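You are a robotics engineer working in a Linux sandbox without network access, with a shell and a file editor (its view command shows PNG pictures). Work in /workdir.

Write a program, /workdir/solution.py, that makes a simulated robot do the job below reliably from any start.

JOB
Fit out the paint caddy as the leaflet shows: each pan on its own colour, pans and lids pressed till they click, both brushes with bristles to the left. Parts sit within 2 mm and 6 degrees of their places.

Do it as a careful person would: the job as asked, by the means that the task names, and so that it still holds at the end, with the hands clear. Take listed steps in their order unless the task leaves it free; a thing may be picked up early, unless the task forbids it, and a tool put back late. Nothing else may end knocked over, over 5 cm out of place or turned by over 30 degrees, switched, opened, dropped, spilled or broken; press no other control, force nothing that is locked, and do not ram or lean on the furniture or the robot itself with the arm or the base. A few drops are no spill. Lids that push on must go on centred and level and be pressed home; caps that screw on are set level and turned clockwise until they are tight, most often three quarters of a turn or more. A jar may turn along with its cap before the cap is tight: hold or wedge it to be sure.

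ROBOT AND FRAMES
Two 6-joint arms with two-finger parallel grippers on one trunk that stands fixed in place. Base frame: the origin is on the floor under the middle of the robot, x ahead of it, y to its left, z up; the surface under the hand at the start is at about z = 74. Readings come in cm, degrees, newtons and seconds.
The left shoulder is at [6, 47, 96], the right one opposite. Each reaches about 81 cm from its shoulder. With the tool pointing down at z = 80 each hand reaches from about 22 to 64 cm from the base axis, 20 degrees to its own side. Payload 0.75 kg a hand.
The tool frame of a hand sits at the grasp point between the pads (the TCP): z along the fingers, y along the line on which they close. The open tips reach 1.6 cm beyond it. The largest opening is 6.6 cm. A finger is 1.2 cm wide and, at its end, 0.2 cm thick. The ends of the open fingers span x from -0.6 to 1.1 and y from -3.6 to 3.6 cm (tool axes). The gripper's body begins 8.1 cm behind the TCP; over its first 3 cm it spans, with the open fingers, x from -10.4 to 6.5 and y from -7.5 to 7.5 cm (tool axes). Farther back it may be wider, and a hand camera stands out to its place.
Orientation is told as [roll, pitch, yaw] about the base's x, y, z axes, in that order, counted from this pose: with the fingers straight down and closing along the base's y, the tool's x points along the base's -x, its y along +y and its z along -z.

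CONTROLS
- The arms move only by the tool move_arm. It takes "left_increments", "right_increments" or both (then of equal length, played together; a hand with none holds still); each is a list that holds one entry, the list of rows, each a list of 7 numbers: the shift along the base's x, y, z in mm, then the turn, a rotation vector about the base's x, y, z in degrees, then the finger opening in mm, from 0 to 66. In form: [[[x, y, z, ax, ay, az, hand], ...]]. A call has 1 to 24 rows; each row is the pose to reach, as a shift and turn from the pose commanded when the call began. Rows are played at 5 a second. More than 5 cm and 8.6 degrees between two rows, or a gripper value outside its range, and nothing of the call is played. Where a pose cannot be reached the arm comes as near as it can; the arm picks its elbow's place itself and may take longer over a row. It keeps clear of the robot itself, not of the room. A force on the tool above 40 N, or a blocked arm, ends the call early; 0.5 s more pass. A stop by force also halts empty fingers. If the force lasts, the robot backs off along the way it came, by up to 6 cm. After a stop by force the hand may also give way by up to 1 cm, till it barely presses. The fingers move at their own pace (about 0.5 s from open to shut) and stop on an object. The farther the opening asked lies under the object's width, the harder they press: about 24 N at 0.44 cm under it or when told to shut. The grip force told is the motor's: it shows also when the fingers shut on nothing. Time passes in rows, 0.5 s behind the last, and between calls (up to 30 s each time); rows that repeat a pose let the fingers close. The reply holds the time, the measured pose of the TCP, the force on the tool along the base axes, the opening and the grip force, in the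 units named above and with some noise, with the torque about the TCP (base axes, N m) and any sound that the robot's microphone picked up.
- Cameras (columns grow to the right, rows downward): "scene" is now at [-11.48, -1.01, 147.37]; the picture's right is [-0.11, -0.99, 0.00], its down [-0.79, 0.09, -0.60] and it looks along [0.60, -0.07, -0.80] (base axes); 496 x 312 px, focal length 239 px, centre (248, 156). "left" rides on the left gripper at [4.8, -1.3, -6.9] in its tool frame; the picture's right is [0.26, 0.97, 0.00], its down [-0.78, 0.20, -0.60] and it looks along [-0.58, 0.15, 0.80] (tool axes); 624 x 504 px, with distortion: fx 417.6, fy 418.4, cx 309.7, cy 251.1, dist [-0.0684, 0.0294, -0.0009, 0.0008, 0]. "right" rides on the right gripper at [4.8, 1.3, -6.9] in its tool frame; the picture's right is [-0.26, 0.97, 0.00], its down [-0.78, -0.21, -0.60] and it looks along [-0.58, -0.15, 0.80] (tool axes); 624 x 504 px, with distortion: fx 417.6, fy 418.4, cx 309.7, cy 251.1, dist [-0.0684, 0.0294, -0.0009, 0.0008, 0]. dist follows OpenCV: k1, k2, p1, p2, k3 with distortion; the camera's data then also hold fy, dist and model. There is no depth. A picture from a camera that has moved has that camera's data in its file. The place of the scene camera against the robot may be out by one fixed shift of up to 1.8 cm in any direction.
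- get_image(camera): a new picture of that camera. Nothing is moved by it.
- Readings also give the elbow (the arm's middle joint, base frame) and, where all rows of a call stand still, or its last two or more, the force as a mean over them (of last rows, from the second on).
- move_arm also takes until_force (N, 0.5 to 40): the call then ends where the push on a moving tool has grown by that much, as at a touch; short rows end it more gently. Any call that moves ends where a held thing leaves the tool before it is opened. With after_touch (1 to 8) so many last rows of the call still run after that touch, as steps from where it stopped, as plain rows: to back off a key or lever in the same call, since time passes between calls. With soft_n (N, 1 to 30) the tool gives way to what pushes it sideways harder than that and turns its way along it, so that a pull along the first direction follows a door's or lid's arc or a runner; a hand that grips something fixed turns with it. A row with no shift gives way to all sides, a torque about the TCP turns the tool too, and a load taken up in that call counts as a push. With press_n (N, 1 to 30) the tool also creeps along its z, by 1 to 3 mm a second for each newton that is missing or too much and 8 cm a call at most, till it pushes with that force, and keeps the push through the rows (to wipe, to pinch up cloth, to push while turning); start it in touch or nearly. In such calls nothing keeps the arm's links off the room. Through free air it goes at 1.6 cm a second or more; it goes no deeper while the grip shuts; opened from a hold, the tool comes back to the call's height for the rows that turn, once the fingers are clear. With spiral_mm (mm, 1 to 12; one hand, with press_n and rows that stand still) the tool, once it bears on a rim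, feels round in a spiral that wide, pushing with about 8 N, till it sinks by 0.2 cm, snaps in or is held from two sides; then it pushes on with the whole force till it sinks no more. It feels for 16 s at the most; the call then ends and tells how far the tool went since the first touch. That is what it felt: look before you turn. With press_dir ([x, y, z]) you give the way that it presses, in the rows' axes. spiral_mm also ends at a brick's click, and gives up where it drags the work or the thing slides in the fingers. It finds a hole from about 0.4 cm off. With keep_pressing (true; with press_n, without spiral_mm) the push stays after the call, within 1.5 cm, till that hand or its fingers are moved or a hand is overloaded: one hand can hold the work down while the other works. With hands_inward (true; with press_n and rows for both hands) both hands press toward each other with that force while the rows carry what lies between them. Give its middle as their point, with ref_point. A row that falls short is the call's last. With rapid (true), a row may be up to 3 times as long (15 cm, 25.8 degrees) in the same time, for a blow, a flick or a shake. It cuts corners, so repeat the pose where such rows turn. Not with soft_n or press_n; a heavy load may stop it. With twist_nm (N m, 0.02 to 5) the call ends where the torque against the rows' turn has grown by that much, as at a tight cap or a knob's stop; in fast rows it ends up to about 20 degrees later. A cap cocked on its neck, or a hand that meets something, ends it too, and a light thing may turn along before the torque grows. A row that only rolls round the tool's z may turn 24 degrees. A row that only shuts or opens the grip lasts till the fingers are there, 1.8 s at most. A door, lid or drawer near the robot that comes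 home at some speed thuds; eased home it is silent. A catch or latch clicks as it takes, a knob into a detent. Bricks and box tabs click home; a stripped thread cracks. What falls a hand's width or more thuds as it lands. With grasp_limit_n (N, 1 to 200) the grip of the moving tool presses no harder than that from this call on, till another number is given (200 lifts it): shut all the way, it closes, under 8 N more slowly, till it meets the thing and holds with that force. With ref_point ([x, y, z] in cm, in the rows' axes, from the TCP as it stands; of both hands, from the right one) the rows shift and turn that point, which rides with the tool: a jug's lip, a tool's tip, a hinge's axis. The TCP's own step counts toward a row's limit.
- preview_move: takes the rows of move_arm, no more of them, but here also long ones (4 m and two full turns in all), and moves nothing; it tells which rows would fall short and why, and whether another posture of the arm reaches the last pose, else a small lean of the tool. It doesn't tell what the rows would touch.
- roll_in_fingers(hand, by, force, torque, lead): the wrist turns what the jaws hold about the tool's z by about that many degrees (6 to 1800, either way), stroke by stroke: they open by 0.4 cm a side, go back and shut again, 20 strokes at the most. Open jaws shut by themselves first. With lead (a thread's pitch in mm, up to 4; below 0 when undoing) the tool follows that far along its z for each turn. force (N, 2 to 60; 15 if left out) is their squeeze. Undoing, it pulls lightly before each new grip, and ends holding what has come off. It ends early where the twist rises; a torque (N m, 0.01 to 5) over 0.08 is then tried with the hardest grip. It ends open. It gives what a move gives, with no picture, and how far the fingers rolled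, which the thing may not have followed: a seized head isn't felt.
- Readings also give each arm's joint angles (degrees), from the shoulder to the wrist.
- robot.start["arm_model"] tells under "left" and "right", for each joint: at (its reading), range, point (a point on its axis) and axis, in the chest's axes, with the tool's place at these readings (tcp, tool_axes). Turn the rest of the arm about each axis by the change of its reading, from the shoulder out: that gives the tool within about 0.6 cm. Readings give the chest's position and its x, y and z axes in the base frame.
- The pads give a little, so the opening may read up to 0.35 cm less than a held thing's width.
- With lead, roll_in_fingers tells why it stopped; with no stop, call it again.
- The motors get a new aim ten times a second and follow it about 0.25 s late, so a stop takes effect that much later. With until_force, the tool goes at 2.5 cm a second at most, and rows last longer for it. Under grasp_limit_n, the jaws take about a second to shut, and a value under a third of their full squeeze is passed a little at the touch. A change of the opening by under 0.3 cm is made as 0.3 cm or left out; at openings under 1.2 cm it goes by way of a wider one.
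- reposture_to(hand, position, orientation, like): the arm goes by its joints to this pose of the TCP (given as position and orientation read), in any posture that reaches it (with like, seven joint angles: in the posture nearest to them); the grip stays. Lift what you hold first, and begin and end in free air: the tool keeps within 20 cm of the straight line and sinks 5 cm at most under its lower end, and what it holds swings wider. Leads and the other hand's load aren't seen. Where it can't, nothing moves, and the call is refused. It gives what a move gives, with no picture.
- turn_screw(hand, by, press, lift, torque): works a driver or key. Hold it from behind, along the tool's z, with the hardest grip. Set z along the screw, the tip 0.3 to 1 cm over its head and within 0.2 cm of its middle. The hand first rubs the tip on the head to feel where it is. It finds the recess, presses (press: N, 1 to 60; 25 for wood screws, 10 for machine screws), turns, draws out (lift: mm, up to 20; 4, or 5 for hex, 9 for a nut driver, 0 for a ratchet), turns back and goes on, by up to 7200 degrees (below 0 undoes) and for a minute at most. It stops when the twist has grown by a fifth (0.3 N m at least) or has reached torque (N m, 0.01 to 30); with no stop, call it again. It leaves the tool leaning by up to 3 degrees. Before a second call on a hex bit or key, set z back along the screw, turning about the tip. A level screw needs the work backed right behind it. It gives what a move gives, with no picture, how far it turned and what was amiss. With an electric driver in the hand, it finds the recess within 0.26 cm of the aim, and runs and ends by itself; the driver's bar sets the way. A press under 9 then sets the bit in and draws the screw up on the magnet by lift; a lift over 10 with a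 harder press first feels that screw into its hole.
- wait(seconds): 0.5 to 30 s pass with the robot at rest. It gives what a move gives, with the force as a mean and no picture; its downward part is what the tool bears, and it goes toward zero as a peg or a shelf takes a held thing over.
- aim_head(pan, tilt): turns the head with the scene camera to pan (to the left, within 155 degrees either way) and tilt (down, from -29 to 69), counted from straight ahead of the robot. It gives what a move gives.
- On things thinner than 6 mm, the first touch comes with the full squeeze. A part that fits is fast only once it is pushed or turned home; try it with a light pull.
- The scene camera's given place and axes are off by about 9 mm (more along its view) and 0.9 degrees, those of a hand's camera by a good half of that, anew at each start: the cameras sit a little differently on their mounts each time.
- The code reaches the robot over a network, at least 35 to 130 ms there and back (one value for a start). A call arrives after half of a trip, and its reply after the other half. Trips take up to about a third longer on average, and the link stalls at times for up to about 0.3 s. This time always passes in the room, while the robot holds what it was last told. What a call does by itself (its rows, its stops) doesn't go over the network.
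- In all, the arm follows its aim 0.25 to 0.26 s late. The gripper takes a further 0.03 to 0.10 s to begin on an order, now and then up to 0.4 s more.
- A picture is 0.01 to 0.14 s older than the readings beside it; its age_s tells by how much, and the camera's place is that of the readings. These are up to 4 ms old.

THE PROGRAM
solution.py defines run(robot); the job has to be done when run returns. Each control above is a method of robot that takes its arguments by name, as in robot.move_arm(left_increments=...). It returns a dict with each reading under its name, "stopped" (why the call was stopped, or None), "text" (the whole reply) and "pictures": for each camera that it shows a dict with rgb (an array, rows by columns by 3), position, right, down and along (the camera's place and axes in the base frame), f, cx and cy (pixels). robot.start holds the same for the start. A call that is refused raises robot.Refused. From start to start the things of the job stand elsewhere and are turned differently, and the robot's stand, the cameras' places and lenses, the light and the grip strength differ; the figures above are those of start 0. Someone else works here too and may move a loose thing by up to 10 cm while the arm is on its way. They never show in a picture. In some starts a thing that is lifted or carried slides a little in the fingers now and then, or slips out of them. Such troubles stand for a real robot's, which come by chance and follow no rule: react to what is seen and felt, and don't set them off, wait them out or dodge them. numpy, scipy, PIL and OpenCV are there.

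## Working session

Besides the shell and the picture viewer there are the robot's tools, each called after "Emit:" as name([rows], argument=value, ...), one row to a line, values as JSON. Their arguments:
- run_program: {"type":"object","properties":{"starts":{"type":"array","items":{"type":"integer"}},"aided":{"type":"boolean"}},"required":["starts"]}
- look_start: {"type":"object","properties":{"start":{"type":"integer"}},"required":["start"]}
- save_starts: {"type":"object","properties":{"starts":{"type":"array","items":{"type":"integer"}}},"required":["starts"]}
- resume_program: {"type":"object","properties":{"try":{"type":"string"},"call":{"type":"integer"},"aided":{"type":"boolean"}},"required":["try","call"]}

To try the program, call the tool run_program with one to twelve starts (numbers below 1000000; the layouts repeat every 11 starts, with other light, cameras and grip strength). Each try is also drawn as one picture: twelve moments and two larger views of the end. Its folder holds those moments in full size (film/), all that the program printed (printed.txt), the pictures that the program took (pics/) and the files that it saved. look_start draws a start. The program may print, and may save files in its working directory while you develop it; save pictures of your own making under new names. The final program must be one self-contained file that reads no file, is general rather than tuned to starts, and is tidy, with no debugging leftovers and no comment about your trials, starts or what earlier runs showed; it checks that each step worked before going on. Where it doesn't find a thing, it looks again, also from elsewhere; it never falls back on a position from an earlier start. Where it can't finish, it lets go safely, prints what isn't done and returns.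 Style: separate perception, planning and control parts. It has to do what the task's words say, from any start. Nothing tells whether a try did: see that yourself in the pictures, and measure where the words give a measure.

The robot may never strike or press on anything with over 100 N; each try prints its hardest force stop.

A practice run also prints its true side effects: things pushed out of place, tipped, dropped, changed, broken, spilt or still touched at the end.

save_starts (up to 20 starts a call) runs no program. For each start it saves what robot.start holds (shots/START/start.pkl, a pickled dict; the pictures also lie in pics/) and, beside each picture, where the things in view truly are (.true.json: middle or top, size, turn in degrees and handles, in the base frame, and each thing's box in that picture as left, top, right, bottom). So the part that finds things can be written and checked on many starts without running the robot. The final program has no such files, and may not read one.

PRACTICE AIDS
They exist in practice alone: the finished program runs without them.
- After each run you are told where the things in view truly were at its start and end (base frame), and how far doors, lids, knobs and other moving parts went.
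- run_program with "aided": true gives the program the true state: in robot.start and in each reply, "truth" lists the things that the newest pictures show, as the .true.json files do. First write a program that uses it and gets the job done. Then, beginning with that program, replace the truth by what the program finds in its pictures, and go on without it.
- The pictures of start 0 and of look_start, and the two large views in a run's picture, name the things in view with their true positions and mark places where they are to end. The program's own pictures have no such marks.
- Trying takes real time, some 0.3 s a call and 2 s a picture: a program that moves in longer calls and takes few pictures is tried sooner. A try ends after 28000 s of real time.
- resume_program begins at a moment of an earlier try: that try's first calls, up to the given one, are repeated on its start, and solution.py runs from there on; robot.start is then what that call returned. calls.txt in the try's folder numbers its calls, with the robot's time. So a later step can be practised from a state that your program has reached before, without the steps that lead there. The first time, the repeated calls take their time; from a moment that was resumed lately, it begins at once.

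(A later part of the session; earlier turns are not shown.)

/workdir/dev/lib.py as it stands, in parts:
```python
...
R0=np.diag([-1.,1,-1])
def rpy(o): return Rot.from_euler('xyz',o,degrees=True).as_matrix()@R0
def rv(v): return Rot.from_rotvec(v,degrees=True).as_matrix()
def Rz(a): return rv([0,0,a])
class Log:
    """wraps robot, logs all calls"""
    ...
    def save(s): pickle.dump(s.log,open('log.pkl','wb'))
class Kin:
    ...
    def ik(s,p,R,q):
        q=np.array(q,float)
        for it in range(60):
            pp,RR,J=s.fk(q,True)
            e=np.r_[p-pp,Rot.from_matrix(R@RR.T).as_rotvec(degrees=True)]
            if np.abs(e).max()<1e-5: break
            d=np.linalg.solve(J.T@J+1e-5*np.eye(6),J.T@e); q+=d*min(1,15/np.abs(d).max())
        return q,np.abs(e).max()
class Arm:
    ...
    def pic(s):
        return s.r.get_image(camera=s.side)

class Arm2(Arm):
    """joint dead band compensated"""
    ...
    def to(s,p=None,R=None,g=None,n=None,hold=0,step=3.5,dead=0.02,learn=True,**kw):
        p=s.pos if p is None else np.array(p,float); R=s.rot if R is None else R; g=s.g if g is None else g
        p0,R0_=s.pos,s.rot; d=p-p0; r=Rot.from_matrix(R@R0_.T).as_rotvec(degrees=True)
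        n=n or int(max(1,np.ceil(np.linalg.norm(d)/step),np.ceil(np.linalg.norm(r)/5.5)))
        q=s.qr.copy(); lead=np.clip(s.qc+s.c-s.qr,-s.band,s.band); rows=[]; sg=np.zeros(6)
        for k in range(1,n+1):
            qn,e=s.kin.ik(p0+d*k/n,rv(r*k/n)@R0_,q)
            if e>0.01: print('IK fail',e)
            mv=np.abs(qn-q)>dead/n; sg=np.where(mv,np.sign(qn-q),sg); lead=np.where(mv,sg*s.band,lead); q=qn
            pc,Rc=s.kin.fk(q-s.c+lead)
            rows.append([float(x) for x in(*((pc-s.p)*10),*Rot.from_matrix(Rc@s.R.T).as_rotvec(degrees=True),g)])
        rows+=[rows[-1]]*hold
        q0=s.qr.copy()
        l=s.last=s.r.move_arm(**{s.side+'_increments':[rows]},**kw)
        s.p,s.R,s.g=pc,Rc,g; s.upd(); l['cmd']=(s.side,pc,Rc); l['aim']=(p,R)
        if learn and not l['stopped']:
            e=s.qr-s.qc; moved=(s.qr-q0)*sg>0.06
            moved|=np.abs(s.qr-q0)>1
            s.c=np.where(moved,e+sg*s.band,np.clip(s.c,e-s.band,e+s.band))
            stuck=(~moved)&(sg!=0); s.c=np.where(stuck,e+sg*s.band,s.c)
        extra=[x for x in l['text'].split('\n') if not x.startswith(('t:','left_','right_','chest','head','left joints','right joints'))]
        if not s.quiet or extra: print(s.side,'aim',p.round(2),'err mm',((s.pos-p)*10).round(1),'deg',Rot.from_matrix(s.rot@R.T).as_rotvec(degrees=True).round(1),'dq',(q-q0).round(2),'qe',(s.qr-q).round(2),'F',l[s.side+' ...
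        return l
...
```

View /workdir/tmp/a.png

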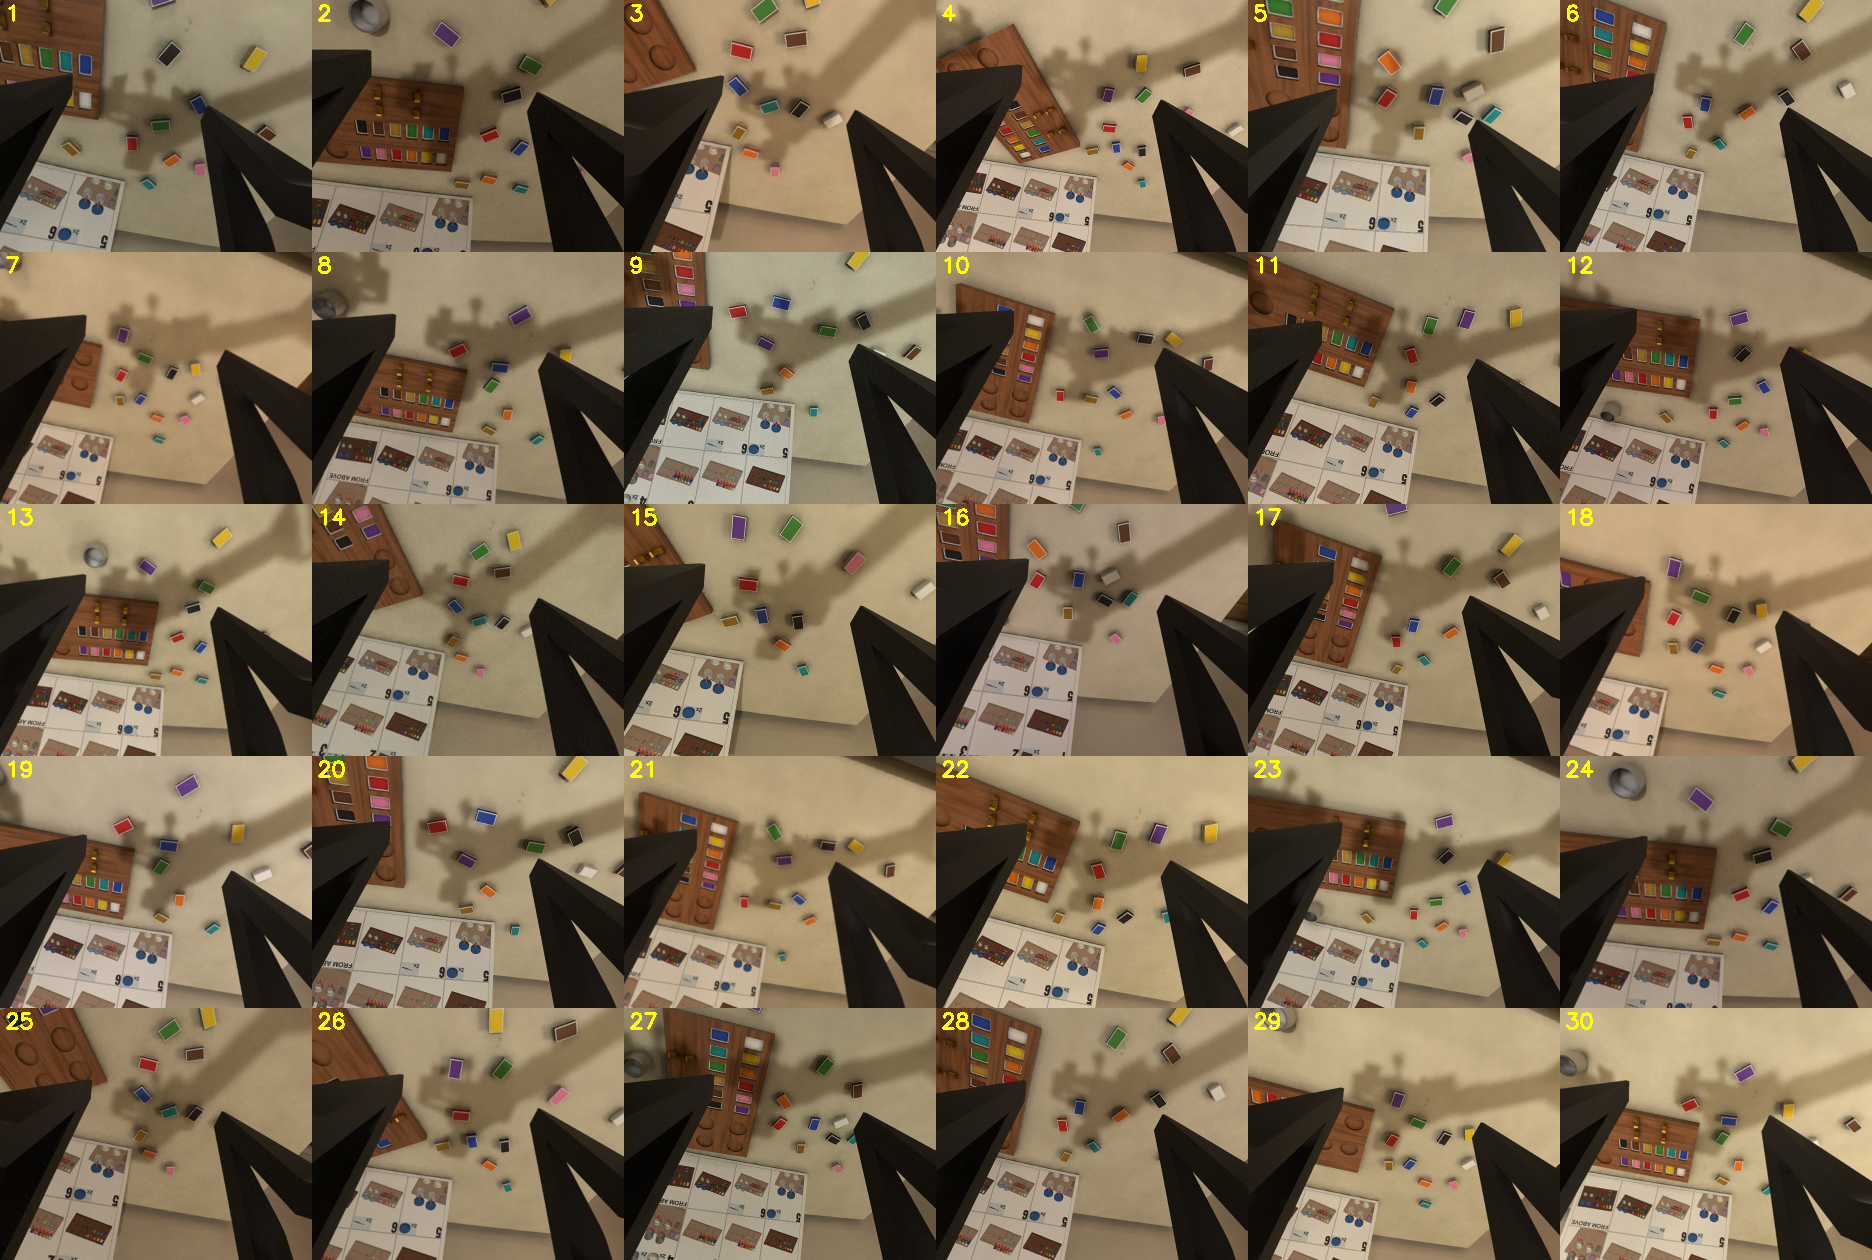

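```bash
cd /workdir; python3 - <<'E'
import json
for s in [0,11,22,4,15,26,3,14,25,5,16,27]:
    T=json.load(open(f'/workdir/shots/{s}/pics/000_scene.true.json'))['things']
    print(s,[(t['name'][:6],t['centre'][:2],t['yaw']) for t in T[:4]+T[7:10]])
E
cat > solution.py <<'E'
import sys; sys.path.insert(0,'/workdir/dev')
from lib import *
np.set_printoptions(suppress=True,linewidth=250)
def run(robot):
    robot=Log(robot)
    L=Arm2(robot,'left'); A=Arm2(robot,'right'); A.quiet=L.quiet=True
    rng=np.random.default_rng(2)
    try:
        # hand shape
        L.to([36,11,96],rpy([0,0,-90])); A.to([36,-16,92],rv([0,0,90])@rv([0,-65,0])@R0); A.pic()
        L.to([36,11,96],rpy([0,0,0])); A.pic()
        L.to([36,11,96],rpy([0,0,0]),g=0,hold=2); A.pic()
        A.to([30,-35,100],rpy([0,0,0]))
        L.to([30,22,84],rpy([0,0,-30]))
        for g in (66,40,20,0): L.to(g=g,hold=3); L.pic()
        L.to([28,10,88],g=66)
        for arm,sy in((L,47),(A,-47)):
            n=0
            while n<22:
                tgt=np.array([rng.uniform(30,46),rng.uniform(-9,1),75.6]); az=np.degrees(np.arctan2(tgt[1]-sy,tgt[0]-6))
                yaw=az+rng.uniform(-110,110); tilt=rng.uniform(-10,30)
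                R=Rz(az)@rv([rng.uniform(-10,10),-tilt,0])@Rz(yaw-az)@R0
                p=tgt-R@np.array([-.58,0,.8])*rng.uniform(6,22)+R@[1.5,0,0]
                if p[2]<81.5: continue
                q,e=arm.kin.ik(p,R,arm.qr)
                if e>1e-3 or q[2]<24 or abs(q[5])>165 or q[4]<15: continue
                arm.to(p,R,step=3); arm.pic(); n+=1
            arm.to(arm.pos+[0,0,4]); arm.to([28,sy*.7,98],rpy([0,0,0]))
    finally: robot.save()
E
sed -i 's/n=n or int(max(1,np.ceil(np.linalg.norm(d)\/step),np.ceil(np.linalg.norm(r)\/5.5)))/n=n or int(max(1,np.ceil(np.linalg.norm(d)\/step),np.ceil(np.linalg.norm(r)\/5.5)))\n        if n>22:\n            s.to(p0+d\/2,rv(r\/2)@R0_,g,step=step); return s.to(p,R,g,step=step,hold=hold,**kw)/' dev/lib.py
```

```text
0 [('paint ', [47.9, -3.4], -95.0), ('steel ', [47.0, -39.5], -2.0), ('china ', [48.0, -33.5], 165.0), ('pocket', [70.2, -23.7], -178.0), ('white ', [46.8, 34.5], -165.0), ('yellow', [34.7, 33.8], 124.0), ('orange', [55.4, 21.3], -80.0)]
11 [('paint ', [47.9, -3.4], -95.0), ('steel ', [47.0, -39.6], -2.0), ('china ', [48.0, -33.5], 165.0), ('pocket', [70.1, -23.8], -178.0), ('white ', [46.8, 34.5], -165.0), ('yellow', [34.7, 33.8], 124.0), ('orange', [55.4, 21.3], -80.0)]
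22 [('paint ', [47.9, -3.4], -95.0), ('steel ', [47.0, -39.6], -2.0), ('china ', [48.0, -33.5], 165.0), ('pocket', [70.1, -23.8], -178.0), ('white ', [46.8, 34.5], -165.0), ('yellow', [34.7, 33.8], 124.0), ('orange', [55.4, 21.3], -80.0)]
4 [('paint ', [55.0, 6.6], -144.0), ('steel ', [35.9, -16.9], 168.0), ('china ', [61.2, -25.5], 18.0), ('pocket', [67.5, -19.3], 174.0), ('white ', [48.0, 59.9], 67.0), ('yellow', [38.0, 29.9], -73.0), ('orange', [67.1, 38.3], -25.0)]
15 [('paint ', [55.0, 6.6], -144.0), ('steel ', [35.9, -16.9], 168.0), ('china ', [61.2, -25.5], 18.0), ('pocket', [67.5, -19.3], 174.0), ('white ', [48.0, 59.9], 67.0), ('yellow', [38.0, 29.9], -73.0), ('orange', [67.1, 38.3], -25.0)]
26 [('paint ', [55.0, 6.6], -144.0), ('steel ', [35.9, -16.9], 168.0), ('china ', [61.2, -25.5], 18.0), ('pocket', [67.5, -19.3], 174.0), ('white ', [48.0, 59.9], 67.0), ('yellow', [38.0, 29.9], -73.0), ('orange', [67.1, 38.3], -25.0)]
3 [('paint ', [45.3, 10.9], 35.0), ('steel ', [47.5, -21.4], 13.0), ('china ', [58.8, -32.5], 148.0), ('pocket', [67.6, -14.2], 149.0), ('white ', [54.9, 53.5], -126.0), ('yellow', [37.0, 41.2], -53.0), ('orange', [68.4, 40.6], 175.0)]
14 [('paint ', [45.3, 10.9], 35.0), ('steel ', [47.5, -21.4], 13.0), ('china ', [58.8, -32.5], 148.0), ('pocket', [67.6, -14.2], 149.0), ('white ', [54.9, 53.5], -126.0), ('yellow', [37.0, 41.2], -53.0), ('orange', [68.4, 40.6], 175.0)]
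25 [('paint ', [45.3, 10.9], 35.0), ('steel ', [47.5, -21.4], 13.0), ('china ', [58.8, -32.5], 148.0), ('pocket', [67.6, -14.2], 149.0), ('white ', [54.9, 53.5], -126.0), ('yellow', [37.0, 41.2], -53.0), ('orange', [68.4, 40.6], 175.0)]
5 [('paint ', [47.8, 2.4], -1.0), ('steel ', [36.8, -34.2], -126.0), ('china ', [46.1, -41.6], -141.0), ('pocket', [66.4, -34.7], -176.0), ('white ', [47.4, 31.2], -138.0), ('orange', [45.0, 16.8], 138.0), ('red pa', [51.1, 17.3], -114.0)]
16 [('paint ', [47.8, 2.4], -1.0), ('steel ', [36.8, -34.2], -126.0), ('china ', [46.1, -41.6], -141.0), ('pocket', [66.4, -34.7], -176.0), ('white ', [47.4, 31.2], -138.0), ('orange', [45.0, 16.8], 138.0), ('red pa', [51.1, 17.3], -114.0)]
27 [('paint ', [47.8, 2.4], -1.0), ('steel ', [36.8, -34.2], -126.0), ('china ', [46.1, -41.6], -141.0), ('pocket', [66.4, -34.7], -176.0), ('white ', [47.4, 31.2], -138.0), ('yellow', [21.3, 23.4], 175.0), ('orange', [45.0, 16.8], 138.0)]
```

Emit:
run_program(starts=[9], aided=true)

```text
start 9: the program ran to its end; ended at 183 s after 116 calls; force stops 0; side effects: none; picture: runs/008_start9/film.png
truly, at the start (base frame, cm): paint caddy middle [43.9, -6.1, 75.6], turned 5.0 degrees; steel water cup middle [41.8, -47.2, 75.8], turned -104.0 degrees; china mixing dish middle [34.3, -41.7, 74.9], turned 108.0 degrees; pocket brush middle [64.4, -33.0, 76.0], turned 156.0 degrees; steel water cup middle [51.6, -33.1, 75.8], turned -165.0 degrees; china mixing dish middle [31.5, -28.7, 74.9], turned -88.0 degrees; pocket brush middle [68.5, -34.7, 76.0], turned 156.0 degrees; white paint pan middle [45.9, 39.9, 74.8], turned 176.0 degrees; yellow paint pan middle [29.8, 27.1, 74.8], turned -109.0 degrees; orange paint pan middle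 [55.6, 22.0, 74.8], turned 152.0 degrees; red paint pan middle [43.7, 9.3, 74.8], turned 23.0 degrees; pink paint pan middle [52.6, 40.2, 74.8], turned -37.0 degrees; purple paint pan middle [49.2, 15.7, 74.8], turned 163.0 degrees; blue paint pan middle [40.2, 16.8, 74.8], turned 0.0 degrees; teal paint pan middle [66.6, 32.6, 74.8], turned 106.0 degrees; green paint pan middle [43.4, 27.2, 74.8], turned 5.0 degrees
truly, at the end (base frame, cm): paint caddy middle [43.9, -6.1, 75.6], turned 5.0 degrees; steel water cup middle [41.8, -47.2, 75.8], turned -104.0 degrees; china mixing dish middle [34.3, -41.7, 74.9], turned 108.0 degrees; pocket brush middle [64.4, -33.0, 76.0], turned 156.0 degrees; steel water cup middle [51.6, -33.1, 75.8], turned -165.0 degrees; china mixing dish middle [31.5, -28.7, 74.9], turned -88.0 degrees; pocket brush middle [68.5, -34.7, 76.0], turned 156.0 degrees; white paint pan middle [45.9, 39.9, 74.8], turned 176.0 degrees; yellow paint pan middle [29.8, 27.1, 74.8], turned -109.0 degrees; orange paint pan middle [55.6, 22.0, 74.8], turned 152.0 degrees; red paint pan middle [43.7, 9.3, 74.8], turned 23.0 degrees; pink paint pan middle [52.6, 40.2, 74.8], turned -37.0 degrees; purple paint pan middle [49.2, 15.7, 74.8], turned 163.0 degrees; blue paint pan middle [40.2, 16.8, 74.8], turned 0.0 degrees; teal paint pan middle [66.6, 32.6, 74.8], turned 106.0 degrees; green paint pan middle [43.4, 27.2, 74.8], turned 5.0 degrees
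```

```bash
cd /workdir; python3 - <<'E'
import cv2,numpy as np,pickle
log=pickle.load(open('runs/008_start9/log.pkl','rb'))
ims=[list(o['pictures'].values())[0]['rgb'][:,:,::-1] for n,kw,o in log if n=='get_image']
s=[ims[0][::-1,::-1],ims[1][::-1,::-1],ims[2][::-1,::-1],ims[3],ims[5],ims[6]]
cv2.imwrite('tmp/a.png',np.vstack([np.hstack(s[:3]),np.hstack(s[3:])]))
E
```

```text
(no output)
```

View /workdir/tmp/a.png

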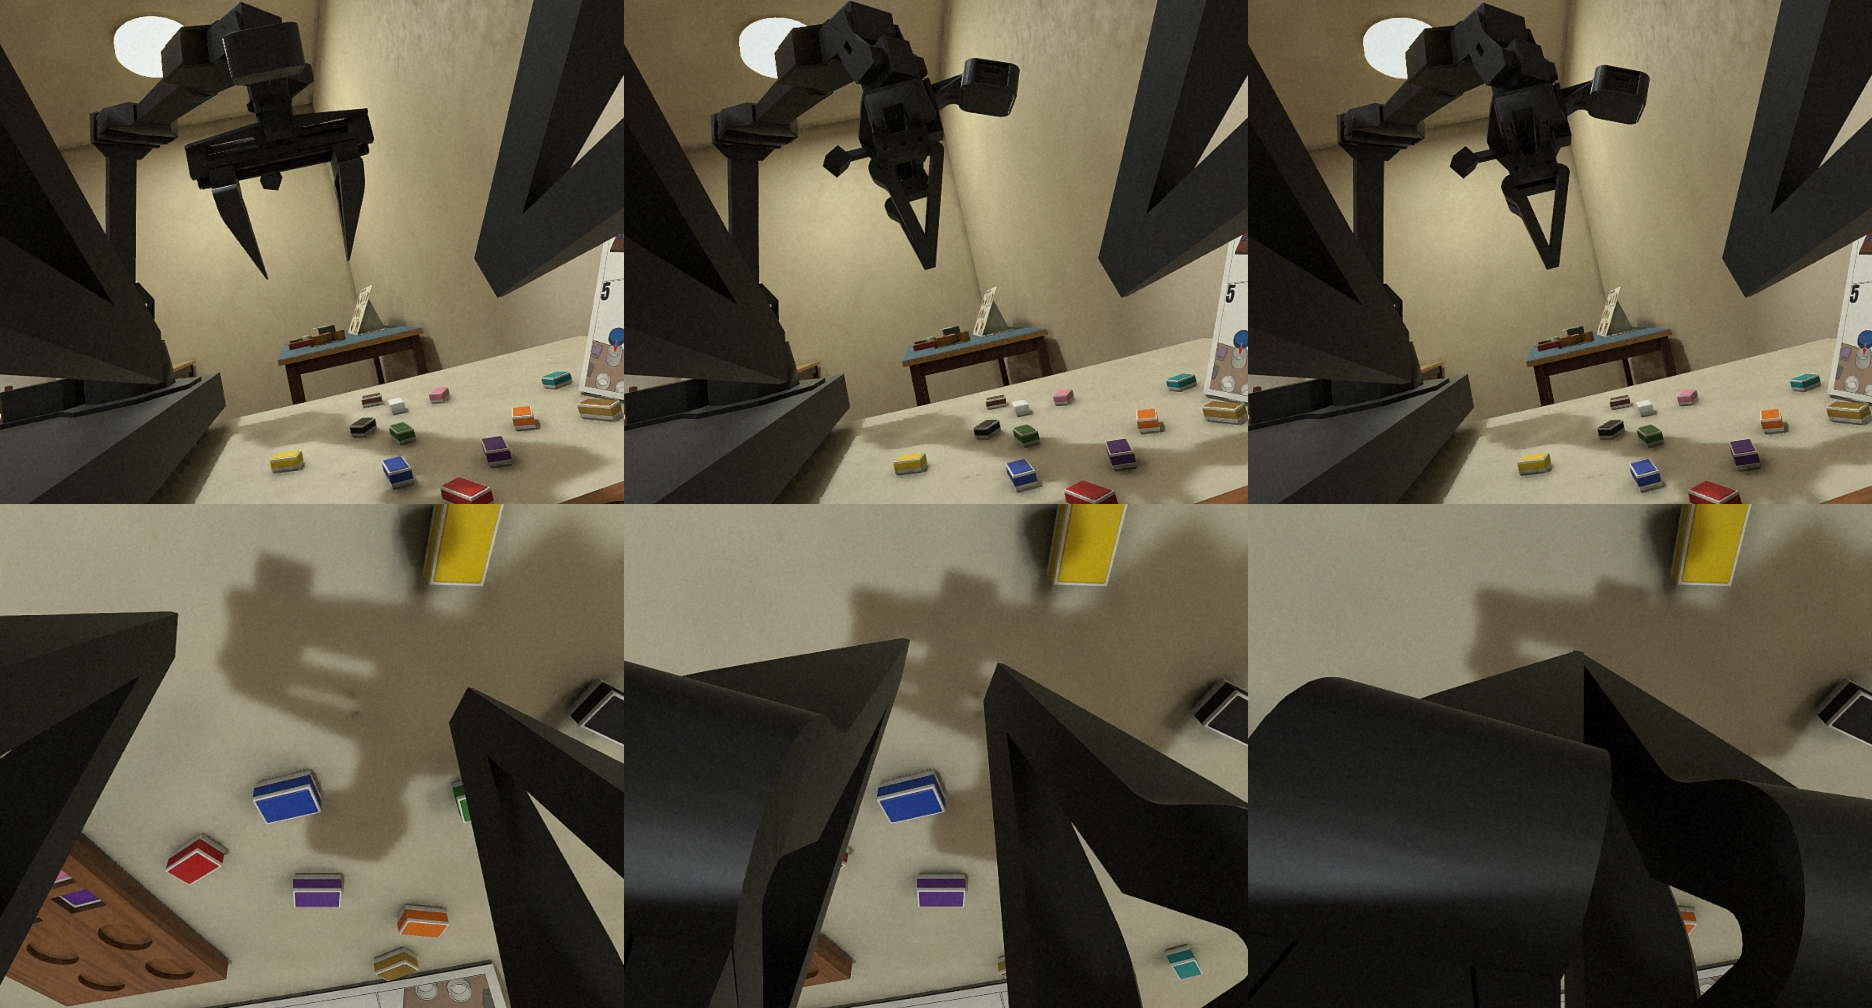

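```bash
cd /workdir; python3 - <<'E'
import cv2,numpy as np,pickle
log=pickle.load(open('runs/008_start9/log.pkl','rb'))
ims=[list(o['pictures'].values())[0]['rgb'][:,:,::-1] for n,kw,o in log if n=='get_image']
def z(im,x,y,w,h,k,g=1):
    c=(255*(im[y:y+h,x:x+w]/255.)**g).astype(np.uint8); return cv2.resize(c,None,fx=k,fy=k,interpolation=cv2.INTER_CUBIC)
a=np.hstack([z(ims[3],80,80,150,150,4,.6),z(ims[3],420,160,150,150,4,.6),z(ims[4],170,100,300,300,2,.6)])
b=np.hstack([z(ims[3],240,245,100,100,6),z(ims[0],360,435,120,69,5)[:345].repeat(1,0) if False else np.vstack([z(ims[0],255,440,75,37,8),z(ims[0],365,448,75,38,8)]),z(ims[3],420,0,100,100,6)])
cv2.imwrite('tmp/a.png',np.vstack([a,b]))
E
```

```text
(no output)
```

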